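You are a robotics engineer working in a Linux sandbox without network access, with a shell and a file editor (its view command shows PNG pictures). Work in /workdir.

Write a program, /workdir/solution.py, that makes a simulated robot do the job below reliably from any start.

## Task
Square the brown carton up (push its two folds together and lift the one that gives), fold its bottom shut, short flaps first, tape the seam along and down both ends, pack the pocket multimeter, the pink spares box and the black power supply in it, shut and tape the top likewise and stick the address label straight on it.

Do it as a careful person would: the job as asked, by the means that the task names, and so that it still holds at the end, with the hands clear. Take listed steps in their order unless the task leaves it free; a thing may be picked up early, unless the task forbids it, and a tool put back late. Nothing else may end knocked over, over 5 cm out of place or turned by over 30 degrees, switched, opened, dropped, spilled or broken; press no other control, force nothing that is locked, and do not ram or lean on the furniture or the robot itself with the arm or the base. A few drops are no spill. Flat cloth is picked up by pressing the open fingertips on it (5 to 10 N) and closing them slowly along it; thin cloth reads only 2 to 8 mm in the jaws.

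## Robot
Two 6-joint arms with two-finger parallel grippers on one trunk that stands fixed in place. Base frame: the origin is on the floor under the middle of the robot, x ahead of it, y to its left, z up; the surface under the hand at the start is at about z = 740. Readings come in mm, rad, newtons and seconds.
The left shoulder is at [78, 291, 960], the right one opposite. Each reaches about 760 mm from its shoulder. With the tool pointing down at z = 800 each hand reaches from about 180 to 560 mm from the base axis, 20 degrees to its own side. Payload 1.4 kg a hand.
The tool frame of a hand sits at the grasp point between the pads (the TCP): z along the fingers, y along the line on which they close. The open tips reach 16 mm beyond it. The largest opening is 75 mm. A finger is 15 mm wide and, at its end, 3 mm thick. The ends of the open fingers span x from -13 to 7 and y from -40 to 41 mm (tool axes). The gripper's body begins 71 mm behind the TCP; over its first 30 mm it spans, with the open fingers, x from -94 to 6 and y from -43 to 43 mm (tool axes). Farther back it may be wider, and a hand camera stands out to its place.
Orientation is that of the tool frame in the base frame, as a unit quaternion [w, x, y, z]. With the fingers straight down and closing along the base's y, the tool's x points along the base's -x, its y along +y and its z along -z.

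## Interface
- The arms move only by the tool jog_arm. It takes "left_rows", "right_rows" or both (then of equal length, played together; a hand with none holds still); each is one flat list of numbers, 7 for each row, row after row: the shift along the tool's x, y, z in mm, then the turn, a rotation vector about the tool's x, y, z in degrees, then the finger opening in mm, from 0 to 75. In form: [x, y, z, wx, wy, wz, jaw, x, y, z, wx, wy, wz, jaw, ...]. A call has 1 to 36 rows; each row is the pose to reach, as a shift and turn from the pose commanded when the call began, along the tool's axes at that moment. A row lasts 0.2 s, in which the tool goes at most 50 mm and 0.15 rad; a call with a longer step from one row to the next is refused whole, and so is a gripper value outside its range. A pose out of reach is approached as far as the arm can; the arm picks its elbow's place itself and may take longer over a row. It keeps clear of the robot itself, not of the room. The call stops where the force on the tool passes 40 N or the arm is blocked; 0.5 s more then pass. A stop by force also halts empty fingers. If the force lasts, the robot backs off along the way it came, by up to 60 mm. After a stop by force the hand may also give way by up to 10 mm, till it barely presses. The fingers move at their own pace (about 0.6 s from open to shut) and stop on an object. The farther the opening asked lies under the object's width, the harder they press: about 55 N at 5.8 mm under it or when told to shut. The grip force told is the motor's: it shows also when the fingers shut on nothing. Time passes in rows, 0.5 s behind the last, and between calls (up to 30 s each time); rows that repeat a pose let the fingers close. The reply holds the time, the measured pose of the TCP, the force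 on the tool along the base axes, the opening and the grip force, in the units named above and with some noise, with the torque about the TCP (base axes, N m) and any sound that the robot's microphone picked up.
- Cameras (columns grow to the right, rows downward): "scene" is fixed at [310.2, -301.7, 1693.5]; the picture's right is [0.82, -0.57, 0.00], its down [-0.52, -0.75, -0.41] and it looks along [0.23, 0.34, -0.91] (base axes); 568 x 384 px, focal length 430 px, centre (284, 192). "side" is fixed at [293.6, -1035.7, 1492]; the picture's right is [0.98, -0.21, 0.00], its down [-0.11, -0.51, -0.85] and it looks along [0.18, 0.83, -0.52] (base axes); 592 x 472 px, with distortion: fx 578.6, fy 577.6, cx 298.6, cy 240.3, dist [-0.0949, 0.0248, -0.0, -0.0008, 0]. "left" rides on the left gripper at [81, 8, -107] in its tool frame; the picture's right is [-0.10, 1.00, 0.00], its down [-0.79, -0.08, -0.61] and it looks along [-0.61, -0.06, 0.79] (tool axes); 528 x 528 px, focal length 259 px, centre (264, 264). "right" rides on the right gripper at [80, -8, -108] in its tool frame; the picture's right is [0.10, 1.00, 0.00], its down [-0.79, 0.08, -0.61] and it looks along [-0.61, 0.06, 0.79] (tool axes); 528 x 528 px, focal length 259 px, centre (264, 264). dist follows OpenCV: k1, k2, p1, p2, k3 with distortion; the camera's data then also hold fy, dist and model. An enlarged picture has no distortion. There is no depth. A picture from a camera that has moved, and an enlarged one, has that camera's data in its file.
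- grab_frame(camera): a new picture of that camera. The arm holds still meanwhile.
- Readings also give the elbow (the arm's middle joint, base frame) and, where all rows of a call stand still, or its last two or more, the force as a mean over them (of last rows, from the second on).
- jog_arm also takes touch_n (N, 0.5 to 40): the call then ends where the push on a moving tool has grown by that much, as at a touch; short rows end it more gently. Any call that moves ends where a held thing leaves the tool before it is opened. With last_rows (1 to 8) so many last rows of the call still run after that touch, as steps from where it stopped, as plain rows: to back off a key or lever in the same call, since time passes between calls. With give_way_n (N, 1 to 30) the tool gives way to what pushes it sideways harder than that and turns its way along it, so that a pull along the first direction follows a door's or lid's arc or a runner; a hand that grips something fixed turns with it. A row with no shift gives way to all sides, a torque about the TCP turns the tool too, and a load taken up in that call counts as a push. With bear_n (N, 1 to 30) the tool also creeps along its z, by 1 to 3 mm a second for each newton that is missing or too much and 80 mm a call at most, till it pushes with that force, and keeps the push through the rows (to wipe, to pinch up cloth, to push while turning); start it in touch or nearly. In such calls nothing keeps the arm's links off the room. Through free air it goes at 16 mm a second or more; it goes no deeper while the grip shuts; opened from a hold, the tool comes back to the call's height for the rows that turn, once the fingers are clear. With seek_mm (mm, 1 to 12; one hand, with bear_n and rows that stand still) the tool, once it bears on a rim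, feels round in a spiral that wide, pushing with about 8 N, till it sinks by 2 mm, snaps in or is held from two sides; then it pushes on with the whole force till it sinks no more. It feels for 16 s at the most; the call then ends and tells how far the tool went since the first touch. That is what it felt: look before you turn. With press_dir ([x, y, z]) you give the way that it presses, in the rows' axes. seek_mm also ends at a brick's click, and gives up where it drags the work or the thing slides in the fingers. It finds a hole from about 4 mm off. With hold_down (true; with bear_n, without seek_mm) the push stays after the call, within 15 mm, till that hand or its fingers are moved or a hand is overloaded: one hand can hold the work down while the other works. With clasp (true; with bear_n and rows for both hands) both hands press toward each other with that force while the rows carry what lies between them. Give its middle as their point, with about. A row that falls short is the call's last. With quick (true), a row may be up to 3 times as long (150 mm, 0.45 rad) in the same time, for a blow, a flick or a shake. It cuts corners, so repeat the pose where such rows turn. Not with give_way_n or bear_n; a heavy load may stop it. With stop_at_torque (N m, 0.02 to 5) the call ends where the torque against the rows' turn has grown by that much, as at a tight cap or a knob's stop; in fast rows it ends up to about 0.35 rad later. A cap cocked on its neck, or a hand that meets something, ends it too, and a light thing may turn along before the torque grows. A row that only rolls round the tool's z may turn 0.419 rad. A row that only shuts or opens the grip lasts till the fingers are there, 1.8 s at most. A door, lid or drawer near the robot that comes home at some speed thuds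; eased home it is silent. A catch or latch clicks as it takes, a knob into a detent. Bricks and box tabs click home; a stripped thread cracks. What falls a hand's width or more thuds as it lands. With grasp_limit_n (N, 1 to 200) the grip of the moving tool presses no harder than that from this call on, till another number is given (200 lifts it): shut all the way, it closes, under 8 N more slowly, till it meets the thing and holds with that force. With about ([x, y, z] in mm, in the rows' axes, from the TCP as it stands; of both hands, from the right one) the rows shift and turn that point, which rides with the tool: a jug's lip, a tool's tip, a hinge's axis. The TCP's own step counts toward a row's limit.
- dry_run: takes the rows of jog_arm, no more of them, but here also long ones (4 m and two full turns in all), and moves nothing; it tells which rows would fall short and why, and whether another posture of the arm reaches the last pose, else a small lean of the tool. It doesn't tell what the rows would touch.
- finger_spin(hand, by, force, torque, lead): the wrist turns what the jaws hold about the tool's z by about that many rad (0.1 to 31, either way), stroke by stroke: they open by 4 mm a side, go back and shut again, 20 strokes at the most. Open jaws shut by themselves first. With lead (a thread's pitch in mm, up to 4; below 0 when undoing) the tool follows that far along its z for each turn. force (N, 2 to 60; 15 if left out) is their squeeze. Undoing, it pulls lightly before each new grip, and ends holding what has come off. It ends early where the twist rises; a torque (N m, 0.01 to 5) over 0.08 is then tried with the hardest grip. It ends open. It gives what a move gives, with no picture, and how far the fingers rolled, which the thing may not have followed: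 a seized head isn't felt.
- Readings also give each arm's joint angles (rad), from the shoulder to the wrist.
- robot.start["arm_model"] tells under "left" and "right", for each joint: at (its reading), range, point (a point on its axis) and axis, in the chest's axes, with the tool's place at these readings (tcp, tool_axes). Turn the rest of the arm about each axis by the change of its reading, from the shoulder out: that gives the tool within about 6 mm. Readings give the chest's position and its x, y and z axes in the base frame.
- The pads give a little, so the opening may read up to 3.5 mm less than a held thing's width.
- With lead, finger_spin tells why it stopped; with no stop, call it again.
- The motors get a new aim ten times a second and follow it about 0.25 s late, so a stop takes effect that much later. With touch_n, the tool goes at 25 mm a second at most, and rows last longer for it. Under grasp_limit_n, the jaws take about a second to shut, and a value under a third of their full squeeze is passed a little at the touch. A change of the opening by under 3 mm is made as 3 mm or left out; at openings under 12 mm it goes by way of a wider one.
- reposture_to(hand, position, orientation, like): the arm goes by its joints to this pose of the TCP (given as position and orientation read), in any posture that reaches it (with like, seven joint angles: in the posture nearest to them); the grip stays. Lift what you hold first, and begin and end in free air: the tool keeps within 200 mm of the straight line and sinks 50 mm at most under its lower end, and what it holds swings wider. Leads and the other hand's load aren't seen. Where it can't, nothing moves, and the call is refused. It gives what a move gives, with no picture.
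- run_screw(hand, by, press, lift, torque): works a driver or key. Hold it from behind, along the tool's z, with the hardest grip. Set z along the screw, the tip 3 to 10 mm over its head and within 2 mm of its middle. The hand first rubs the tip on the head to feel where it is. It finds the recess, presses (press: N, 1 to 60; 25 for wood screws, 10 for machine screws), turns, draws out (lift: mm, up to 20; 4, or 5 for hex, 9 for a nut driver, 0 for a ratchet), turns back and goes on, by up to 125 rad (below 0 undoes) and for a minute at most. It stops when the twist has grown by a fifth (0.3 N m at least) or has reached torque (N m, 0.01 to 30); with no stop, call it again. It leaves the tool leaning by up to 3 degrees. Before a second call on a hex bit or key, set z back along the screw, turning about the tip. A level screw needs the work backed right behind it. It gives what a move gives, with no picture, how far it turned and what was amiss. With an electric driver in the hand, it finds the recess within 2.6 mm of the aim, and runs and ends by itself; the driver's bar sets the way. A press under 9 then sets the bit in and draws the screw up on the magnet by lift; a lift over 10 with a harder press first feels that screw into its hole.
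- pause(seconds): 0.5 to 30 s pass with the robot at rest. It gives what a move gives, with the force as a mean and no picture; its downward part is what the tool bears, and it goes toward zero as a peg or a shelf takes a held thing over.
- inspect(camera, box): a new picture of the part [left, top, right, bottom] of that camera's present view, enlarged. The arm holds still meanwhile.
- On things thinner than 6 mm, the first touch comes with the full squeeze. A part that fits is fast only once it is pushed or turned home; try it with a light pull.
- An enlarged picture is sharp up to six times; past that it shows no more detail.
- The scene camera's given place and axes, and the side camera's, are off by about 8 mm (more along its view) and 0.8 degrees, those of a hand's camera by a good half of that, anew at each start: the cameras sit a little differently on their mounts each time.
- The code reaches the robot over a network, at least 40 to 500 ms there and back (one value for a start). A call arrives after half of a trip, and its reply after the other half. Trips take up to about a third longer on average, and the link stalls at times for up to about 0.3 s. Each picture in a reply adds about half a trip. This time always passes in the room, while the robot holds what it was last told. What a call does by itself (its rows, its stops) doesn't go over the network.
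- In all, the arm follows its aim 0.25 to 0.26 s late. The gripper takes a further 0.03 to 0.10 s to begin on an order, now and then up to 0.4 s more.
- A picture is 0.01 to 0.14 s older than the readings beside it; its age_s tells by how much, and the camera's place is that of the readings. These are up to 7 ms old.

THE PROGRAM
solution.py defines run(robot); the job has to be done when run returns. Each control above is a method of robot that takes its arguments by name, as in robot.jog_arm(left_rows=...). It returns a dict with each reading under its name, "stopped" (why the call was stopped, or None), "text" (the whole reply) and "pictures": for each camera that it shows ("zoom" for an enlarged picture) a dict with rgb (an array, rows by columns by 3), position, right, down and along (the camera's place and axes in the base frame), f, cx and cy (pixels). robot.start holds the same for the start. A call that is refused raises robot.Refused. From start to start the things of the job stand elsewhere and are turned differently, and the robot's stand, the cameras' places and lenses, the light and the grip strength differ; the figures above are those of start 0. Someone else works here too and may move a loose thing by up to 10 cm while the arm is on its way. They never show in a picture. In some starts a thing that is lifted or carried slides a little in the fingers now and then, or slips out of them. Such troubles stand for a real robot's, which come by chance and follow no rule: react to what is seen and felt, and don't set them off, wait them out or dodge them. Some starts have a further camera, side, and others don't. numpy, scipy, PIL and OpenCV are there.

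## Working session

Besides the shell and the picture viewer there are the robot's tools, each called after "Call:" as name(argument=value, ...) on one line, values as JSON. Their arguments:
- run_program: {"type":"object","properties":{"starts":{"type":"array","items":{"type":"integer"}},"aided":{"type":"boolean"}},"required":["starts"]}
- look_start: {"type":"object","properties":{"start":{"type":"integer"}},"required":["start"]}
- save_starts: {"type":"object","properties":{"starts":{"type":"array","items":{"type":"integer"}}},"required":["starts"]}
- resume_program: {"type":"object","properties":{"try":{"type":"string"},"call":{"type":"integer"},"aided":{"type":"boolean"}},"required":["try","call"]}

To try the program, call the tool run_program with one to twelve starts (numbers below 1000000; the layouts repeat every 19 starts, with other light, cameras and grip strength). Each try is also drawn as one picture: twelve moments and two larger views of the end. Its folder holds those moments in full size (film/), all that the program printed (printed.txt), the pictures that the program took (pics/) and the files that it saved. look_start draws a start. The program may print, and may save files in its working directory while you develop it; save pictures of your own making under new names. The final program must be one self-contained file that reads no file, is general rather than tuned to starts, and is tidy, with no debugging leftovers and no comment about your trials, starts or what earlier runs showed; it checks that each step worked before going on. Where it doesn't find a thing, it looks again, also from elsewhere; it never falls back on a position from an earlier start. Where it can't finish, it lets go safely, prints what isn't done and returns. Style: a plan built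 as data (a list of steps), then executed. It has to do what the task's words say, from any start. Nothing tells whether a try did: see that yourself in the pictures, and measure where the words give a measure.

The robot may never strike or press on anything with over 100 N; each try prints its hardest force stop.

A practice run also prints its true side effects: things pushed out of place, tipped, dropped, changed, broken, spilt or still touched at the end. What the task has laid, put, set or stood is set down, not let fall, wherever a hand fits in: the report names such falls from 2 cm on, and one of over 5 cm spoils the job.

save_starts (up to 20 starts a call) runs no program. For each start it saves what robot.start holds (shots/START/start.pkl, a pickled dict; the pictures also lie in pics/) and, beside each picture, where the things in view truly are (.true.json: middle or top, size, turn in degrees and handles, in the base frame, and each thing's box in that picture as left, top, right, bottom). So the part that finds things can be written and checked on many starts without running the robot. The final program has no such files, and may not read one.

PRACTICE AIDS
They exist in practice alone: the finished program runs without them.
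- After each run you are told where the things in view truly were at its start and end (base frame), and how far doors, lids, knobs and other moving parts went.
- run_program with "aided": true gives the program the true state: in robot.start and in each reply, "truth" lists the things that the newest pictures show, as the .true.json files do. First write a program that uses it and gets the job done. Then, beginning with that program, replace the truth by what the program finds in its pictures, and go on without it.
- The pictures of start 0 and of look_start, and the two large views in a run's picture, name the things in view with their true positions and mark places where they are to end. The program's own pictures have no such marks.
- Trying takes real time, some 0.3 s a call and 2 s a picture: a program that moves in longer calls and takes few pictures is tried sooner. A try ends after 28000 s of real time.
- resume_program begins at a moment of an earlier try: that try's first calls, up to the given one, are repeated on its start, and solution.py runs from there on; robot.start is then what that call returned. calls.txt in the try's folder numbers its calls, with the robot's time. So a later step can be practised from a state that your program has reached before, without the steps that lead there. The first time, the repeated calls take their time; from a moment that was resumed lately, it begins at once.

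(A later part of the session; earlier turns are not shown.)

```bash
cd /workdir && cat src/edges.py src/find.py src/look.py
```

```text
COLOURS = {"yellow": ((0.0, -0.65, 0.05), (0.12, 0.35, 0.45)), "pink": ((0.13, 0.31, 0.15), (0.1, 0.12, 0.4)),
           "black": ((-0.15, 0.27, -0.75), (0.12, 0.17, 0.4)), "white": ((-0.21, 0.29, 0.5), (0.12, 0.14, 0.3)),
           "orange": ((0.17, -0.4, -0.05), (0.12, 0.22, 0.4)), "blue": ((-0.52, 0.62, -0.2), (0.22, 0.22, 0.45)),
           "wood": ((0.0, 0.0, 0.0), (0.06, 0.12, 0.45))}
PIXEL = 2.0


class Outline:
    """What a thing looks like: points on the edges of boxes and on further lines, and points of known colour."""

    def __init__(self, boxes=(), lines=(), step=14.0, **colours):
        lines = list(lines)
        for box in boxes:
            for axis in np.nonzero(box.half > 4)[0]:
                for corner in itertools.product(*[(1,) if k == axis else (-1, 1) for k in range(3)]):
                    lines.append(box.pose @ (box.half * corner * [(1, 1, 1), 1 - 2 * np.eye(3)[axis]]))
        counts = [max(1, int(norm(b - a) / step + 0.371)) for a, b in lines]
        self.boxes, self.colours = list(boxes), {name: np.array(points, float) for name, points in colours.items()}
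        self.points = np.vstack([a + np.outer((np.arange(n) + 0.5) / n, b - a) for (a, b), n in zip(lines, counts)])
        self.ways = np.repeat([unit(b - a) for a, b in lines], counts, axis=0)

    def at(self, place):
        moved = copy.copy(self)
        moved.points, moved.ways = place @ self.points, self.ways @ place.R.T
        moved.boxes = [b.at(place) for b in self.boxes]
        moved.colours = {name: place @ points for name, points in self.colours.items()}
        return moved


def loop(points):
    points = np.array(points, float)
    return list(zip(points, np.roll(points, 1, axis=0)))


def circle(centre, radius, n):
    return [centre + heading(360 * k / n) * radius for k in range(n)]


def rectangle(x, y, z):
    return [(x / 2, y / 2, z), (-x / 2, y / 2, z), (-x / 2, -y / 2, z), (x / 2, -y / 2, z)]


def border(x, y, z):
    return [a + (b - a) * f for a, b in loop(rectangle(x, y, z)) for f in (0, 0.25, 0.5, 0.75)]


def in_sight(points, eye, boxes):
    """Which of the points no box hides from the eye."""
    seen = np.ones(len(points), bool)
    for box in boxes:
        start, half = box.pose.inv() @ eye, np.maximum(box.half - 0.3, 0.01)
        along = (points - eye) @ box.pose.R + 1e-9
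        a, b = (-half - start) / along, (half - start) / along
        seen &= np.minimum(a, b).max(1) > np.minimum(np.maximum(a, b).min(1), 1)
    return seen


def edge_map(shade, free):
    """How clear an edge runs through each pixel (0 to about 1), as a vector at twice the angle of its normal."""
    gx, gy = (cv2.Sobel(shade, -1, *d) / 8 for d in ((1, 0), (0, 1)))
    xx, xy, yy = (np.mean(a * b, -1) for a, b in ((gx, gx), (gx, gy), (gy, gy)))
    grain = 5 * np.median((xx + yy)[free > 0]) + 0.008 ** 2
    return np.dstack([xx - yy, 2 * xy]) * (0.7 / grain / (1 + (xx + yy) / grain) ** 0.9 * free)[..., None].astype(np.float32)


def doubled(normal):
    return np.stack([normal[..., 0] ** 2 - normal[..., 1] ** 2, 2 * normal[..., 0] * normal[..., 1]], -1)


def likeness(shade, colour):
    """How well (0 to 1) shades, measured against the table top, go with a colour."""
    red, green, blue = np.moveaxis(shade, -1, 0)
    middle, spread = np.float32(COLOURS[colour])
    return np.exp(-np.sum(((np.stack([red - green, blue - green, green], -1) - middle) / spread) ** 2, -1) ** 2 / 4)


def plan(views, low, size, z, colours=(), edges=False):
    """Maps of colours and edges on a level grid (rows along y); near and steep views count most."""
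    x, y = np.meshgrid(*(low[k] + PIXEL * np.arange(size[k]) for k in (0, 1)))
    grid, maps, total = np.dstack([x, y, np.full(x.shape, z)]), {}, 1e-3
    for view in views:
        uv = view.project(grid)
        free = view.pick(uv, view.free)
        if free.sum() > 50:
            shade, height = view.sample(uv, view.shade), view.pose.p[2] - z
            weight = np.float32(free * (300 * height ** 2 / np.sum((grid - view.pose.p) ** 2, -1) ** 1.5) ** 2)
            found = {colour: likeness(shade, colour)[..., None] for colour in colours}
            if edges:
                sharp = edge_map(shade, free)
                found["edges"] = 2 * (cv2.GaussianBlur(sharp, (0, 0), 1) - cv2.GaussianBlur(sharp, (0, 0), 5))
            maps = {name: maps.get(name, 0) + m * weight[..., None] for name, m in found.items()}
            total = total + weight[..., None]
    return {name: m / total for name, m in maps.items()}


def search(views, outline, place, reach, turn, count=3):
    """The likeliest places of a thing on the table, within reach (mm) and turn (degrees) of place."""
    there = outline.at(place)
    seen = np.mean([in_sight(there.points, v.pose.p, there.boxes) for v in views], axis=0) > 0.4
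    seen = np.nonzero(seen & (np.abs(there.ways[:, 2]) < 0.1))[0]
    seen = seen[::1 + len(seen) // 160]
    marks = [("edges", p, w, 1 / len(seen)) for p, w in zip(outline.points[seen], outline.ways[seen])]
    marks += [(name, p, None, 1 / len(ps) / len(outline.colours)) for name, ps in outline.colours.items() for p in ps]
    radius = max(norm(p[:2]) for _, p, _, _ in marks)
    rim, size = int(radius / PIXEL) + 2, np.broadcast_to(np.int32(np.array(reach) * 2 / PIXEL + 1), 2)
    low, storey = place.p[:2] - np.array(reach), lambda p: 5 * round(p[2] / 5)
    maps = {}
    for z in {storey(p) for _, p, _, _ in marks}:
        names = {name for name, p, _, _ in marks if storey(p) == z}
        maps[z] = plan(views, low - rim * PIXEL, size + 2 * rim, TABLE + z, names - {"edges"}, "edges" in names)
    found = []
    for yaw in bearing(place.R[:, 0]) + np.linspace(-turn, turn, 1 + 2 * math.ceil(turn * radius / 380)):
        R, score = rot(UP, yaw), np.zeros(size[::-1], np.float32)
        for name, p, way, weight in marks:
            if name in maps[storey(p)]:
                i, j = np.rint((R @ p)[:2] / PIXEL).astype(int) + rim
                part = maps[storey(p)][name][j:j + size[1], i:i + size[0]]
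                for k, factor in enumerate([1] if way is None else -doubled(R @ way)):
                    score += part[..., k] * np.float32(weight * factor)
        j, i = np.unravel_index(score.argmax(), score.shape)
        found.append((score[j, i], level((*low + PIXEL * vec(i, j), TABLE), yaw)))
    best = []
    for _, spot in sorted(found, key=lambda f: -f[0]):
        if all(max(np.divide(spot.gap(b), (10, 8))) > 1 for b in best):
            best.append(spot)
    return best[:count]


def refine(views, shape, x, spread, others=(), widths=(4, 3, 2, 2, 1.5, 1.2)):
    """Draw the outline shape(x) onto the nearest edges in the views; returns x and how well it is known."""
    x, first, spread = np.array(x, float), np.array(x, float), np.array(spread, float)
    for width in widths:
        outline, offsets, rows = shape(x), np.linspace(-2.5, 2.5, 31) * width, [np.zeros((0, len(x) + 1))]
        moves = np.array([shape(x + step * 0.01).points - outline.points for step in np.diag(spread)])
        for view in views:
            k = view.shows(outline.points, [*outline.boxes, *others])
            if k.any():
                uv, normal, strength = view.edges_near(outline.points[k], outline.ways[k], offsets)
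                weight = np.maximum(strength, 0) ** 2 * np.exp(-0.5 * (offsets / width) ** 2) + 1e-9
                near = weight * (np.abs(offsets - offsets[weight.argmax(1), None]) < 1.3)
                slopes = np.sum((view.project(outline.points[k] + moves[:, k]) - uv) * normal, -1).T / 0.01
                rows.append(np.column_stack([slopes, near @ offsets / near.sum(1)]) * np.sqrt(weight.max(1))[:, None] / width)
        J, r = np.vstack(rows)[:, :-1], np.vstack(rows)[:, -1]
        doubt = np.linalg.inv(J.T @ J + np.eye(len(x)))
        x += spread * (doubt @ (J.T @ r - (x - first) / spread))
    return x, spread * np.sqrt(np.diag(doubt))


def clearness(views, outline, others=()):
    """How well (0 to about 1) the views bear out the outline's edges, and the least of its colours."""
    edges, colours = [np.zeros(10)], {name: [np.zeros(1)] for name in outline.colours}
    for view in views:
        k = view.shows(outline.points, [*outline.boxes, *others])
        if k.any():
            strength = view.edges_near(outline.points[k], outline.ways[k], vec(-0.8, 0, 0.8, -7, -5, 5, 7))[2]
            edges.append(strength[:, :3].max(1) - np.maximum(strength[:, 3:].mean(1), 0))
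        for name, points in outline.colours.items():
            shade = view.sample(view.project(points)[None], view.shade)[0]
            colours[name].append(likeness(shade, name)[view.shows(points, others)])
    return np.mean(np.concatenate(edges)), min([np.mean(np.concatenate(c)) for c in colours.values()], default=1.0)
LOOKS = {
    FLAT: Outline(flat_carton(ORIGIN), wood=np.add(border(330, 210, 10), (75, 0, 0))),
    "pocket multimeter": Outline([brick(101, 50, 22)], step=7, yellow=border(100, 50, 22), black=border(50, 30, 22)),
    "pink spares box": Outline([brick(90, 50, 28)], step=7, pink=border(84, 45, 28)),
    "black power supply": Outline([brick(78, 43, 28.5)], step=7, black=border(68, 34, 28.5), wood=border(100, 66, 28.5)),
    LABEL: Outline(lines=loop(rectangle(77, 116, LABEL_HEIGHT)), step=7, white=border(68, 106, LABEL_HEIGHT),
                   black=[(x, y, LABEL_HEIGHT) for x in (-50, 50) for y in range(-20, 80, 15)]),
    GUN: Outline([block(ORIGIN, (-186, -62), (-36, -15), (17, 43))], step=9,
                 lines=loop(circle(UP * 55, 37, 24)) + loop(circle(UP * 55, 53.7, 32)) + loop(circle(vec(103, -61, 57), 12, 10)),
                 orange=circle(UP * 55, 45, 10), blue=circle(UP * 55, 26, 6) + [(x, -25, 45) for x in range(-175, -70, 15)]),
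    LEAFLET: Outline(lines=loop([SHEET @ (x, 0, z) for x, z in ((-210, 0), (210, 0), (210, 300), (-210, 300))]),
                     white=[(x, 8, 10) for x in range(-200, 201, 25)],
                     wood=[(x, -14, 0) for x in range(-200, 201, 50)] + [(x, 8, 10) for x in (-230, -220, 220, 230)] * 2)}
ZONES = {**dict.fromkeys([*ITEMS, LABEL], (470, 80, 300, 300)),
         FLAT: (420, -150, 240, 280), GUN: (480, -480, 260, 280), LEAFLET: (700, -200, 220, 320)}


class Sighting:
    """Where a thing seems to be, how clear its edges and its colours are there, and how loosely the edges fix it."""

    def __init__(self, found, edges, colours, doubt):
        self.found, self.edges, self.colours, self.doubt = found, edges, colours, max(doubt[:3])
        self.merit = edges + colours - self.doubt / 5
        self.sure = edges > 0.2 and colours > 0.3 and self.doubt < 1.2


def best_views(views, outline, count=8):
    middle = outline.points.mean(0)
    return sorted(views, key=lambda v: -v.shows(outline.points, ()).mean() / norm(v.pose.p - middle))[:count]


def locate(views, outline, place, reach, turn, others=()):
    """Search and fit a rigid thing."""
    sightings = []
    for spot in search(views, outline, place, reach, turn):
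        near, put = best_views(views, outline.at(spot)), lambda x: spot @ level((x[0], x[1], 0), x[2])
        x, doubt = refine(near, lambda x: outline.at(put(x)), (0, 0, 0), (6, 6, 4), others)
        sightings.append(Sighting(put(x), *clearness(near, outline.at(put(x)), others), doubt))
    return max(sightings, key=lambda s: s.merit)


def locate_carton(views, box, reach, turn, others=()):
    """Search and fit the opened carton, with its skew and the angles of its upper flaps."""
    stance, sightings = box.place.inv() @ box.pose, []
    for spot in [box.place] + search(views, Outline(box.moved(stance).boxes()), box.place, reach, turn, 2):
        def put(x):
            place = spot @ level((x[0], x[1], 0), x[2])
            return Carton(place if box.stands else lying(place, box.rim, x[3]).pose, box.rim, x[3], **dict(zip(box.folded, x[4:])))

        shape = lambda x: Outline(put(x).boxes(), step=10)
        spread = [6, 6, 3, 3] + [6 if angle > 15 else 2 for angle in box.folded.values()]
        x, _ = refine(views, shape, [0, 0, 0, box.skew, *box.folded.values()], spread, others, (7, 5, 4, 3))
        x[4:] = [flap_angle(views, put(x), name, others) if angle > 15 else angle for name, angle in zip(box.folded, x[4:])]
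        x, doubt = refine(views, shape, x, spread, others, (2.5, 2, 1.5, 1.2))
        sightings.append(Sighting(put(x), *clearness(views, shape(x), others), doubt))
    return max(sightings, key=lambda s: s.merit)


def flap_angle(views, box, name, others=()):
    """The angle at which the edges of a flap show best."""
    others = [*others, *(b for k, b in enumerate(box.boxes()) if np.any(b.pose.p != box.leaf(name).pose.p))]
    merit = lambda angle: clearness(views, Outline([box.leaf(name, angle)], step=8), others)[0] - abs(angle - box.folded[name]) / 400
    return max(np.arange(0.0, 130.0, 2.5), key=merit)


def table_edge(views):
    """How far ahead the table begins."""
    wooden = np.median(plan(views, vec(130, -400), (200, 300), TABLE, ["wood"])["wood"][..., 0], axis=0) > 0.4
    return 130 + PIXEL * np.argmax(np.cumsum(0.5 - np.append(False, wooden)))
EYE = Pose((81, 0, -107), rot((0, -1, 0), 20))
SURVEY = {"left": [(300, 200), (480, 240), (620, 150), (340, 0), (560, 20), (420, -150), (640, -130)],
          "right": [(430, -590), (600, -520), (300, -330), (640, -300), (400, -130), (640, -100), (500, 60)]}
UNKNOWN = [block(ORIGIN, (150, 1100), (-900, 900), (TABLE, TABLE + 90)),
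           block(ORIGIN, (615, 1100), (-900, 900), (TABLE, TABLE + 280))]


def viewpoints(hand, target, distance, dice, slant=(0, 50), count=10):
    """Free poses from which the hand's camera looks at a target, from all round."""
    poses = []
    for _ in range(600):
        lean = dice.uniform(*slant)
        sight = heading(dice.uniform(0, 360)) * sin(lean) - UP * cos(lean)
        eye = Pose(target - sight * distance * dice.uniform(0.8, 1.2), frame(sight, x=heading(dice.uniform(0, 360)) + UP * 0.3))
        pose = eye @ EYE.inv() @ hand.tool
        if hand.reach(pose) > 0.25 and hand.room(pose, 75) > 25:
            poses.append(pose)
            if len(poses) == count:
                break
    return poses


def survey_poses(hand, dice):
    """Poses that show all of the hand's side of the table, with the joints as differently bent as can be, in a short round."""
    chosen = [hand.goal]
    for x, y in SURVEY[hand.side] * 2:
        bent = np.array([hand.joints(p) for p in chosen])
        novelty = lambda pose: np.min(np.linalg.norm((bent - hand.joints(pose)) * vec(1.3, 1, 1, 1, 1, 0.5), axis=1))
        chosen += sorted(viewpoints(hand, vec(x, y, TABLE), 380, dice, count=6), key=novelty)[-1:]
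    route = [chosen.pop(0)]
    while chosen:
        chosen.sort(key=lambda pose: norm((hand.joints(pose) - hand.joints(route[-1])) * SWEEP))
        route.append(chosen.pop(0))
    return route[1:]


class Job:
    """The robot, and what is known about the things on the table."""

    def __init__(self, rig):
        self.rig, self.left, self.right = rig, rig.left, rig.right
        self.places, self.box, self.dice = {}, None, np.random.default_rng(1)
        self.edge = self.work = self.gun_home = None

    def know(self, name, place):
        self.places[name], self.rig.world[name] = place, [b.at(place) for b in BODIES[name]]

    def know_carton(self, box):
        self.box, self.rig.world["carton"] = box, box.boxes()
        self.rig.world.pop(FLAT, None)

    def snapshot(self, side):
        rig, hand = self.rig, self.rig.hands[side]
        rig.now = rig.robot.grab_frame(camera=side)
        balls = np.vstack([h.balls(h.pose, h.width) for h in rig.hands.values()])
        return View(rig.now["pictures"][side], side, hand.read, hand.pose @ hand.tool.inv(), hand.flaws.slip, balls)

    def step_back(self, side, target, distance, slant=(15, 50)):
        """Bring a hand's camera to a near-by place from which the other arm does not hide the target."""
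        hand, other = self.rig.hands[side], self.right if side == "left" else self.left

        def cost(pose):
            sight = string_of_balls(target, (pose @ hand.tool.inv() @ EYE).p, 40)
            return norm((hand.joints(pose) - hand.joints(hand.goal)) * SWEEP) - 8 * min(apart(sight, other.balls()), 30)

        poses = viewpoints(hand, target, distance, self.dice, slant)
        if poses:
            self.rig.travel(side, min(poses, key=cost))

    def glances(self, target, distance, sides, afresh):
        """Views of a target and how widely to search them: from where the hands are, then from farther and farther off."""
        if not afresh:
            yield [self.snapshot(side) for side in sides], 120, 30
        for factor, reach, turn in ((1, 120, 30), (1.1, 160, 60), (1.3, 260, 180)):
            for side in sides:
                self.step_back(side, target, distance * factor)
            yield [self.snapshot(side) for side in sides], reach, turn

    def see(self, name, *sides, afresh=False):
        """Find a thing anew; returns how far it is from where it was thought to be."""
        old, others = self.places[name], self.rig.things(name, "table")
        for views, reach, turn in self.glances(self.rig.world[name][0].pose.p, 380 if name == FLAT else 300, sides, afresh):
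            sighting = locate(views, LOOKS[name], old, reach, turn, others)
            if sighting.sure:
                self.know(name, sighting.found)
                return norm(np.multiply(old.gap(sighting.found), (1, 2)))
        raise Trouble(f"the {name} is not to be seen")

    def see_carton(self, *sides, afresh=False, or_else=()):
        """Find the opened carton anew, as it is thought to be or else in one of the other given ways."""
        old, others = self.box, self.rig.things("carton", "table")
        for views, reach, turn in self.glances(old.place.p + UP * 110, 370, sides, afresh):
            sighting = max((locate_carton(views, box, reach, min(turn, 90), others) for box in (old, *or_else)), key=lambda s: s.merit)
            if sighting.sure:
                self.know_carton(sighting.found)
                return norm(np.multiply(old.pose.gap(self.box.pose), (1, 2)))
        raise Trouble("the carton is not to be seen")

    def approach(self, keys_for, see, jaw=0):
        """Bring the hands to the first of some keys, look again from there, and follow if the thing has moved."""
        moved = math.inf
        for _ in range(5):
            keys = keys_for()
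            sides = [side for side in SIDES if side in keys[0]]
            for side in sides:
                self.rig.travel(side, keys[0][side], jaw)
            if moved < 10:
                return keys
            moved = see(*sides)
        raise Trouble("the thing does not stay in its place")


def survey(job):
    """Look the table over from many sides, learn from that how the arms differ from their readings, and find the things."""
    rig, views = job.rig, []
    rig.world["unknown"] = UNKNOWN
    park(job, *SIDES)
    for side in SIDES:
        for pose in survey_poses(rig.hands[side], job.dice):
            rig.travel(side, pose, 75)
            views.append(job.snapshot(side))
        park(job, side)
    flaws = calibrate(views)

    def find(name):
        for view in views:
            view.pose = view.place(flaws[view.side])
        x, y, *reach = ZONES[name]
        sighting = locate(views, LOOKS[name], level((x, y, TABLE), -90), reach, 90 if name in (*ITEMS, LEAFLET) else 180)
        if not sighting.sure:
            raise Trouble(f"the {name} is not to be seen")
        return sighting.found

    flat = find(FLAT)
    shape = lambda x: LOOKS[FLAT].at(flat @ level(x[:3], x[3]))
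    (_, _, rise, _), _ = refine(best_views(views, shape(np.zeros(4)), 16), shape, np.zeros(4), (5, 5, 5, 1))
    for side, hand in rig.hands.items():
        flaws[side].base = flaws[side].base - UP * rise
        hand.flaws = flaws[side]
        hand.goal = hand.pose
    for name in LOOKS:
        job.know(name, find(name))
    job.edge, job.gun_home = table_edge(views), job.places[GUN]
    del rig.world["unknown"]
```

```bash
cd /workdir && cat src/steps.py
```

```text
def pointing(p, toward, lean):
    """Fingers that lean from straight down toward a level direction, with the camera behind them."""
    return Pose(p, frame(toward * sin(lean) - UP * cos(lean), x=-toward * cos(lean) - UP * sin(lean)))


def outward(side, p):
    return unit((p - shoulder(side)) * vec(1, 1, 0))


def upright_as_can_be(hand, p, rise=100):
    poses = [pointing(p, outward(hand.side, p), lean) for lean in range(0, 70, 5)]
    return next((g for g in poses if min(hand.reach(g), hand.reach(g + UP * rise)) > 0.35), poses[-1])


def slack(key):
    """The same key without any push."""
    return {k: v * 0 if k.endswith("_push") else v for k, v in key.items()}


def park(job, *sides):
    for side in sides:
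        place = vec(300, 380 if side == "left" else -480, 1010)
        job.rig.travel(side, upright_as_can_be(job.rig.hands[side], place, 0))


def raised(key, height):
    return {side: key[side] + UP * height for side in SIDES if side in key}


def fold_tips(place):
    """The closed fingertips of both hands, on the table beside the two folds of the flat carton."""
    return {"left": place @ Pose((-123, 0, 0), frame((sin(35), 0, -cos(35)), x=(0, -1, 0))),
            "right": place @ Pose((274, -10, 0), frame((-sin(20), 0, -cos(20)), x=(0, -1, 0)))}


def flat_place(job):
    """Where the flat carton is handy to both arms, with room for the hands at its folds and a free way there."""
    now, others = job.places[FLAT], job.rig.things(FLAT, "table")
    rim = np.vstack([string_of_balls(a, b, 2, 25) for a, b in loop(np.add(rectangle(370, 248, 8), (75, 0, 0)))])
    needs = np.vstack([rim] + [carried_along(tip @ TIP.inv(), hand_balls(side, 0)) for side, tip in fold_tips(ORIGIN).items()])
    spots = [level((x, y, TABLE), yaw) for x in range(int(max(370, job.edge + 75)), 500, 15)
             for y in range(-260, -60, 12) for yaw in range(-110, -60, 10)]

    def merit(spot):
        handy = -abs(spot.p[0] - 400) / 12 - abs(spot.p[1] + 130) / 20 - abs(bearing(spot.R[:, 0]) + 90) / 6
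        return min(clearance(carried_along(spot, needs), others), 20) + handy + 4 * (spot is now)

    at_first = min(clearance(carried_along(now, rim), others), 8)
    free = lambda spot: all(clearance(carried_along(now.toward(spot, k / 5), rim), others) > at_first - 6 for k in range(1, 5))
    return next(filter(free, sorted(spots + [now], key=merit, reverse=True)))


def slide_flat_carton(job):
    rig = job.rig

    def tips(place):
        return {hand.side: upright_as_can_be(hand, place @ vec(x, 0, 10)) for hand, x in ((job.left, -70), (job.right, 190))}

    if flat_place(job) is job.places[FLAT]:
        return
    _, on = job.approach(lambda: [raised(tips(job.places[FLAT]), 110), tips(job.places[FLAT])], functools.partial(job.see, FLAT))
    start, end = job.places[FLAT], flat_place(job)
    rig.go(raised(on, 15), {**raised(on, -5), "speed": 40}, speed=120)
    for part in (0, 0.5, 1, 1):
        key = tips(start.toward(end, part))
        key = {s: Pose((*key[s].p[:2], rig.hands[s].pose.p[2]), key[s].R) for s in SIDES}
        rig.go({**key, "left_push": -UP * 4, "right_push": -UP * 4}, speed=60, rest=1)
        note("drag")
        for hand in rig.hands.values() if part else ():
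            hand.trim(UP)
    rig.let_go(*SIDES)
    rig.go(raised(key, 110), speed=120)
    job.know(FLAT, end)
    job.see(FLAT, *SIDES)


def square_up(job):
    """Push the two folds together, lift the right one as it gives, and bend on so far that the carton springs back square."""
    rig, left, right = job.rig, job.left, job.right
    _, tips = job.approach(lambda: [raised(fold_tips(job.places[FLAT]), h) for h in (90, 0)], functools.partial(job.see, FLAT))
    place = job.places[FLAT]
    u = place.R[:, 0]
    rig.go(raised(tips, 20), {**raised(tips, -4), "speed": 30}, speed=120)
    note("table", left.pose.p[2], right.pose.p[2])
    tips = {s: Pose((*tips[s].p[:2], rig.hands[s].pose.p[2]), tips[s].R) for s in SIDES}
    rig.go({"left": tips["left"], "left_push": -UP * 3, "right": tips["right"] + UP * 10}, {"right": tips["right"] + UP * 6.5}, speed=30)
    right.trim()
    rig.go({"right": right.goal - u * 32}, speed=30)
    rig.go({**{h.side: Pose(h.pose.p, h.goal.R) for h in (left, right)}, "right_push": -u * 6, "left_push": u * 5 - UP * 3})
    note("between", norm(right.pose.p - left.pose.p), right.pose.p[2] - left.pose.p[2])
    first = {s: Pose(rig.hands[s].pose.p, tips[s].R) for s in SIDES}

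    def key(opened, rocked, force):
        """The carton is opened so far, and rocked up by so much about its lower right corner."""
        a = first["left"] + (u * (1 - cos(rocked)) + UP * sin(rocked)) * LONG
        b = first["right"] + (u * (cos(opened - rocked) - cos(2)) + UP * (sin(opened - rocked) - sin(2))) * WIDE
        push = unit(b.p - a.p) * force
        return {"left": a, "right": b, "left_push": push - UP * 3 * (opened < 40), "right_push": -push}

    for stage in ((2, 0, 12), (12, 0, 14), (22, 0, 18), (35, 0, 18)):
        rig.go(key(*stage), speed=70, rest=1)
        note("open", stage[0])
    gave = max(norm(left.miss), norm(right.miss)) < 25
    if gave:
        for stages in (((50, 0, 15), (65, 0, 12), (80, 0, 10)), ((95, 10, 9), (110, 25, 8), (125, 40, 8), (137, 52, 8)),
                       ((125, 37, 6), (110, 20, 3), (95, 5, 1), (90, 0, 0))):
            rig.go(*[key(*stage) for stage in stages], speed=70)
            note("open", stages[-1][0])
    rig.let_go(*SIDES)
    rig.go({"left": left.goal - u * 8 + UP * 40, "right": right.goal + u * 30 + UP * 15}, speed=80)
    if not gave:
        raise Trouble("the fold did not give")
    job.know_carton(lying(place, ON_FLAPS))
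    job.see_carton(*SIDES, afresh=True)
    if abs(job.box.skew) > 15:
        raise Trouble("the carton is not square")


def work_place(job):
    """Where the carton is to stand, askew, so that both hands get at its ends."""
    low = [box for name in ITEMS for box in job.rig.world.get(name, ())]
    tall = job.rig.things(*ITEMS, "carton", "table")
    body = np.vstack([string_of_balls(a, b, 15) for a, b in loop(rectangle(LONG, WIDE + 25, 15))])
    hands = np.vstack([body + (0, 0, 0, 25), string_of_balls((-250, -10, 75), (220, -10, 75), 60)])
    spots = [level((x, y, TABLE), -50) for x in range(int(max(370, job.edge + 130)), 520, 10) for y in range(-260, -100, 10)]
    return max(spots, key=lambda s: min(clearance(carried_along(s, body), low), 25) + min(clearance(carried_along(s, hands), tall), 10)
               - abs(s.p[0] - 410) / 10 - abs(s.p[1] + 165) / 6)


def stand_up(job):
    """Pinch the upper long flap of the lying carton and swing the carton onto its lower end, at the work place."""
    rig, hand = job.rig, job.left
    pinch = Pose((-20, CARD / 2, 56), frame((sin(45), 0, -cos(45)), x=(-cos(45), 0, -sin(45))))
    back = Pose((0, 0, -70))

    def keys():
        box = job.box
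        flat = box.flap("far") @ pinch
        ways = [(flat.turned(-box.u, tilt), flat.turned(-box.u, tilt, box.pose @ vec(0, -WIDE / 2, 0))) for tilt in (15, 20, 25, 30, 35)]
        entry, tipped = next((w for w in ways if hand.room(w[0] @ back, 45, alone=True) > 15 and hand.reach(w[0]) > 0.3), ways[-1])
        return [{"left": entry @ back}, {"left": entry}, {"left": tipped, "left_jaw": 0}]

    park(job, "right")
    hand.use(ORIGIN)
    _, entry, tipped = job.approach(keys, job.see_carton, 45)
    rig.go(entry, speed=80)
    rig.go(tipped, speed=50, rest=5, grasp_limit_n=20)
    note("pinch", hand.width)
    box, job.work = job.box, work_place(job)
    start, end = box.flap("far"), Carton(job.work, box.rim).flap("far")
    middle = start.toward(end, 0.53)
    middle.p[2] = TABLE + math.hypot(box.rim, WIDE) + 14
    del rig.world["carton"]
    rig.go({"left": middle @ pinch}, {"left": end.turned(end.R[:, 0], 15) @ pinch + UP * 45}, {"left": end @ pinch + UP * 15}, speed=80, turn=25)
    rig.go({"left": end @ pinch - UP * 2}, speed=30)
    note("down", hand.width)
    rig.go({"left": end @ pinch}, {"left_jaw": 30, "rows": 3}, {"left": end @ pinch @ Pose((0, 0, -80))}, speed=80)
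    hand.use(TIP)
    job.know_carton(Carton(job.work, box.rim, box.skew))
    job.see_carton(*SIDES, afresh=True)


def flap_keys(job, flaps, angles, force, lean, shift, radius):
    """Keys by which each hand's closed fingertips follow a flap from outside through these angles."""
    keys, box = [], job.box
    for angle, gap in [(0, 45), (0, 12)] + [(a, 3) for a in angles]:
        key = {}
        for side, name in flaps.items():
            inward, face = box.u * (1 if side == "left" else -1), box.flap(name, angle)
            want = pointing(face @ vec(0, CARD + gap, radius) - inward * shift, inward, min(lean, 168 - angle))
            key[side] = job.rig.hands[side].ease(want, 0, near=keys[-1][side] if keys else None,
                                                 carton=box.bent(**dict.fromkeys(flaps.values(), angle)).boxes())
            key[side + "_push"] = -face.R[:, 1] * force * min(1, angle / 35)
        keys.append(key)
    return keys


def fold_short_flaps(job, deepest):
    """Both at once, and far past flat, so that they spring back to about flat."""
    rig = job.rig
    angles = (10, 25, 45, 65, 85, 105, 120, 135, deepest)
    keys = job.approach(lambda: flap_keys(job, {"left": "left", "right": "right"}, angles, 3.8, 33, 0, 56), job.see_carton)
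    rig.go(*keys[1:], speed=70)
    note("deep")
    rig.pause(12)
    rig.go(*[slack(k) for k in keys[-2:4:-1]], speed=100)
    job.know_carton(job.box.bent(left=0.6 * deepest, right=0.6 * deepest))
    job.see_carton(*SIDES, afresh=True)
    if min(job.box.folded["left"], job.box.folded["right"]) < 70:
        raise Trouble("a short flap still stands up")


def fold_long_flaps(job):
    rig = job.rig
    keys = job.approach(lambda: flap_keys(job, {"left": "far", "right": "near"}, (10, 25, 45, 65, 80, 92), 7.0, 48, 20, 58), job.see_carton)
    rig.go(*keys[1:], speed=60)
    note("flat")
    rig.pause(10)
    rig.go(*[slack(k) for k in keys[-2:3:-1]], {s: keys[4][s] + UP * 25 for s in SIDES}, speed=80)
    job.know_carton(job.box.bent(near=52, far=52))
    job.see_carton(*SIDES, afresh=True)
    if min(job.box.folded["near"], job.box.folded["far"]) < 40:
        raise Trouble("a long flap still stands up")


def hold_flaps(job):
    """Press both long flaps flat with the left hand's open fingers, near the left end."""
    rig, box = job.rig, job.seen["left"]

    def key(angle, gap, force):
        _, y, z = box.pose.inv() @ (box.flap("far", angle) @ vec(0, CARD + gap, 56))
        return {"left": pointing(box.pose @ vec(-70, 0, z), box.u, 45), "left_jaw": 2 * y - 3, "left_push": -UP * force}

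    first = key(44, 8, 0)
    rig.travel("left", first["left"] + UP * 25, first["left_jaw"])
    rig.go(first, key(52, 2, 0), key(64, 2, 6), key(80, 2, 12), key(90, 2, 15), speed=40)
    job.know(job.box.bent(near=90, far=90))


def handle_grip(camera_ahead=True):
    """The TCP in the gun's axes."""
    return Pose(HANDLE, frame((sin(10), 0, -cos(10)), x=(1 if camera_ahead else -1, 0, 0)))


def take_gun(job):
    rig, hand = job.rig, job.right
    job.see_gun()
    hand.use(Pose((0, 0, 0)))
    grip = job.gun @ handle_grip()
    rig.travel("right", grip @ Pose((0, 0, -70)), 60)
    rig.go({"right": grip}, speed=80)
    rig.grip("right", 0, grasp_limit_n=200)
    note("gun", hand.width)
    del rig.world["gun"]
    hand.carried = np.column_stack([handle_grip().inv() @ GUN_BALLS[:, :3], GUN_BALLS[:, 3]])
    hand.use(handle_grip().inv() @ ROLLER, (4.0, vec(-105, 50, -5)))
    rig.go({"right": hand.goal + UP * 60}, speed=80)


def put_gun_down(job):
    rig, hand = job.rig, job.right
    rest = job.gun @ ROLLER
    rig.travel("right", rest + UP * 60)
    rig.go({"right": rest + UP * 12}, {"right": rest, "speed": 30}, speed=80)
    hand.use(Pose((0, 0, 0)))
    hand.carried = None
    rig.go({"right": hand.goal}, {"right_jaw": 50, "rows": 4}, {"right": hand.goal @ Pose((0, 0, -70))}, speed=80)
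    hand.use(TIP)
    rig.world["gun"] = gun_boxes(job.gun)


def roller_at(box, x, y, z, tilt):
    """The roller's pose over the seam; at tilt 0 the gun's nose points down, at more toward the carton's left."""
    nose = -UP * cos(tilt) - box.u * sin(tilt)
    return Pose(box.at(x, y, z), frame(-box.t, x=nose))


def tape(job):
    """One strip: up the right end, along the seam and down the left end."""
    rig, gun, box = job.rig, job.right, job.seen["right"]
    u, wall, top = box.u, LONG / 2 + CARD + 12, CARD + 12
    off = job.roller_offset()

    def key(x, z, tilt, push=(0, 0)):
        return {"right": roller_at(box, x, 0, z, tilt) - off, "right_push": u * push[0] + UP * push[1]}

    def run(*keys, speed=40):
        rig.go(*keys, speed=speed, rest=1)
        x, y, z = box.pose.inv() @ (gun.pose.p + off) - UP * box.rim
        note("tape", vec(x, y, z))
        return x, z

    rig.travel("right", key(wall + 30, -52, 12)["right"])
    run(key(wall + 8, -52, 12))
    run(key(wall - 4, -52, 12), key(wall - 4, -52, 12, (-5, 0)))
    on_wall, _ = run(key(wall - 4, -14, 12, (-5, 0)))
    for z in range(-6, 40, 5):
        if run(key(wall - 4, z, 12, (-5, 0)))[0] < on_wall - 14:
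            break
    run(key(100, top, 8, (-3, -8)))
    run(key(55, top, -5, (-2.5, -9)))
    run(key(15, top, -10, (-2.5, -9)))
    hold_aside(job)
    run(key(-45, top, -28, (-2, -9)))
    _, on_top = run(key(-90, top, -50, (-1.5, -7)))
    job.mark('edge')
    for x in range(-98, -190, -7):
        x_now, z = run(key(x, top, -54, (-1.5, -7)))
        if z < on_top - 10:
            break
    run(key(-wall + 2, -8, -54), key(-wall + 2, -8, -54, (6, 0)))
    run(key(-wall + 2, -20, -54, (6, 0)))
    run(key(-wall + 2, -35, -54, (6, 0)))
    run(key(-wall + 2, -52, -54, (6, 0)))
    run(key(-wall - 15, -54, -50), key(-wall - 30, -56, -30))
    run(key(-wall - 80, -56, -20))
    rig.go({"right": gun.goal + UP * 110}, speed=120)
    rig.go({"left": job.left.goal + UP * 10, "left_push": UP * 0}, {"left": job.left.goal @ Pose((0, 0, -60))}, speed=80)


def hold_aside(job):
    """Take the left hand off the seam and let it steady the carton from the far side."""
    rig, box = job.rig, job.seen["left"]
    fingers = unit(box.u * 0.58 - box.t - UP)
    hold = Pose(box.at(-75, 55, CARD), rot(fingers, -45) @ frame(fingers, x=-box.u))
    rig.go({"left": job.left.goal + UP * 8, "left_push": UP * 0}, {"left": job.left.goal + UP * 35 - box.u * 15}, speed=60)
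    rig.travel("left", hold + UP * 35, 0)
    rig.go({"left": hold - UP * 3}, {"left_push": -UP * 11}, speed=50)


CLASP = vec(0, -30, 82)


def clasp_keys(job, stages):
    """Keys for the closed fingertips of both hands at the carton's end walls; a stage is (carton by side, gap, force)."""
    keys = []
    for boxes, gap, force in stages:
        key = {}
        for side, s in zip(SIDES, (1, -1)):
            box = boxes[side]
            want = pointing(box.pose @ CLASP - box.u * s * (LONG / 2 + CARD + max(gap, 2)), box.u * s, 66)
            want = job.rig.hands[side].ease(want, 0, near=keys[-1][side] if keys else None, carton=box.boxes())
            key[side], key[side + "_push"] = want - box.u * s * min(gap - 2, 0), box.u * s * force
        keys.append(key)
    return keys


def lay_down(job, place):
    """Clasp the carton by its ends and roll it over its far edge onto its side, so that it comes to lie at place."""
    rig, box = job.rig, job.box
    job.see_carton(*SIDES)
    end, pivot = lying(place, ON_BOTTOM), vec(0, WIDE / 2 + CARD, 0)
    over = end.pose @ Pose((0, 0, ON_BOTTOM + FLAP), rot((1, 0, 0), 180))
    first, last = box.pose @ CLASP, over @ CLASP

    def rolled(angle, rise):
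        R = rot(UP, bearing(box.u) + wrap(bearing(end.u) - bearing(box.u)) * angle / 90) @ rot((-1, 0, 0), angle)
        arm = R @ (CLASP - pivot)
        ahead = unit(cross(UP, R[:, 0])) * 35 * np.interp(angle, (0, 35, 68, 90), (0, -1, 1, 0))
        point = (first + (last - first) * angle / 90 + ahead) * vec(1, 1, 0) + UP * (TABLE + arm[2] + rise)
        return dict.fromkeys(SIDES, box.moved(Pose(point - R @ CLASP, R)))

    keys = clasp_keys(job, [(job.seen, 22, 0), (job.seen, -4, 0), (job.seen, -4, 7)]
                      + [(rolled(a, 0), -4, 7) for a in (18, 35, 52, 68, 80, 90)]
                      + [(rolled(90, -3), -4, 7), (rolled(90, -3), 0, 0), (rolled(90, 0), 22, 0)])
    for side in SIDES:
        rig.travel(side, keys[0][side], 0)
    rig.go(*keys[1:3], speed=40)
    note("clasp")
    del rig.world["carton"]
    for part in (keys[3:5], keys[5:9], keys[9:]):
        rig.go(*part, speed=60, turn=20)
        note("roll")
    job.know(end)


SLOTS = {"pocket multimeter": dict(x=-10, row=1, lean=-8, along=0),
         "pink spares box": dict(x=54, row=-1, lean=32, along=0),
         "black power supply": dict(x=-32, row=-1, lean=-16, along=20)}


def item_grip(name, lean, along=0, tilt=0, turn=0):
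    """The TCP in an item's axes, with the fingertips just clear of the table."""
    height = 7 + 16 * cos(lean) + 8 * sin(abs(lean)) + (ITEMS[name][1] / 2 + 10) * sin(abs(tilt))
    return level((0, 0, 0), turn) @ Pose((along, 0, height), rot((1, 0, 0), tilt) @ frame((sin(lean), 0, -cos(lean)), x=(-1, 0, 0)))


def grip_room(hand, name, tcp):
    """How comfortably (1: just enough) the hand gets to this grip on an item and up from it."""
    poses = [p @ hand.tool for p in (tcp, tcp + UP * 70)]
    room = min(hand.reach(p) for p in poses) / 0.15
    return room if room < 1 else min([room] + [hand.room(p, ITEMS[name][1] + 20, but=(name, "table"), alone=True) / 8 for p in poses])


def packing_grip(job, name, place):
    grips = [item_grip(name, SLOTS[name]["lean"], SLOTS[name]["along"], turn=turn) for turn in (0, 180)]
    return max(((grip_room(job.right, name, place @ g), g) for g in grips), key=lambda g: g[0])


def take_item(job, hand, name, grip):
    rig, tcp, width = job.rig, job.items[name] @ grip, ITEMS[name][1]
    hand.use(Pose((0, 0, 0)))
    rig.travel(hand.side, tcp + UP * 70, width + 20)
    rig.go({hand.side: tcp + UP * 25}, {hand.side: tcp, "speed": 50}, speed=100)
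    rig.grip(hand.side, 0, grasp_limit_n=22)
    note("took", name, hand.width)
    del rig.world[name]
    balls = item_balls(name)
    hand.carried = np.column_stack([grip.inv() @ balls[:, :3], balls[:, 3]])
    rig.go({hand.side: tcp + UP * 70}, speed=100)


def bring_near(job, name):
    """Move an item to where the right hand can take it the way it has to go into the carton."""
    rig, place = job.rig, job.items[name]
    ways = [(hand, item_grip(name, lean, 0, tilt, turn)) for tilt in (0, 8, -8, 16, -16, 24, -24) for lean in (0, 15, -15, 30, -30, 45, -45)
            for turn in (0, 180) for hand in (job.left, job.right)]
    others = [b for key, boxes in rig.world.items() if key not in (name, "table") for b in boxes]
    spots = [level((x, y, TABLE), yaw) for x in range(int(job.edge) + 60, 520, 25) for y in range(-400, 200, 25) for yaw in range(0, 180, 20)]
    spots.sort(key=lambda spot: norm(spot.p - place.p) + abs(wrap(bearing(spot.R[:, 0]) - bearing(place.R[:, 0]), 180)) / 2)
    balls = item_balls(name)
    spots = (s for s in spots if clearance(np.column_stack([s @ balls[:, :3], balls[:, 3]]), others) > 20 and packing_grip(job, name, s)[0] > 1.8)
    spots = list(itertools.islice(spots, 60))
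    for hand, grip in ways:
        if grip_room(hand, name, place @ grip) > 1:
            spot = next((t for s in spots for t in (s, s.turned(UP, 180)) if grip_room(hand, name, t @ grip) > 1.5), None)
            if spot:
                break
    else:
        raise Trouble(f"the {name} is out of reach")
    park(job, "right" if hand is job.left else "left")
    take_item(job, hand, name, grip)
    tcp = spot @ grip
    rig.travel(hand.side, tcp + UP * 70)
    rig.go({hand.side: tcp + UP * 15}, {hand.side: tcp, "speed": 40}, speed=100)
    hand.carried = None
    rig.go({hand.side + "_jaw": ITEMS[name][1] + 20, "rows": 4}, {hand.side: tcp + UP * 70}, speed=100)
    hand.use(TIP)
    job.know_item(name, spot)


def pack(job, name):
    rig, hand, slot = job.rig, job.right, SLOTS[name]
    job.see_item(name)
    if packing_grip(job, name, job.items[name])[0] < 1:
        bring_near(job, name)
        job.see_item(name)
    park(job, "left")
    job.see_carton("right")
    take_item(job, hand, name, packing_grip(job, name, job.items[name])[1])
    box, grip, width = job.seen["right"], item_grip(name, slot["lean"]), ITEMS[name][1]
    first = 16 if slot["lean"] > 0 else -16
    row = slot["row"] * (WIDE / 2 - width / 2 - 10)

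    def key(shift, y, z, tilt):
        return {"right": box.pose @ Pose((slot["x"] + shift, y, 2 * CARD + z), rot((1, 0, 0), tilt)) @ grip}

    way = [key(first, 0, 190, 10), key(first, 0, 70, 4), key(-first / 4, 0, 62, 4), key(0, 0, 42, 0), key(0, row, 40, 14 * slot["row"])]
    rig.travel("right", way[0]["right"])
    for k in way[1:]:
        rig.go(k, speed=70)
        note("in")
    rig.go(key(0, row, 6, 14 * slot["row"]), speed=40)
    note("down")
    hand.carried = None
    rig.go({"right_jaw": width + 8, "rows": 4}, *way[::-1], speed=90)
    note("out")
    hand.use(TIP)
```

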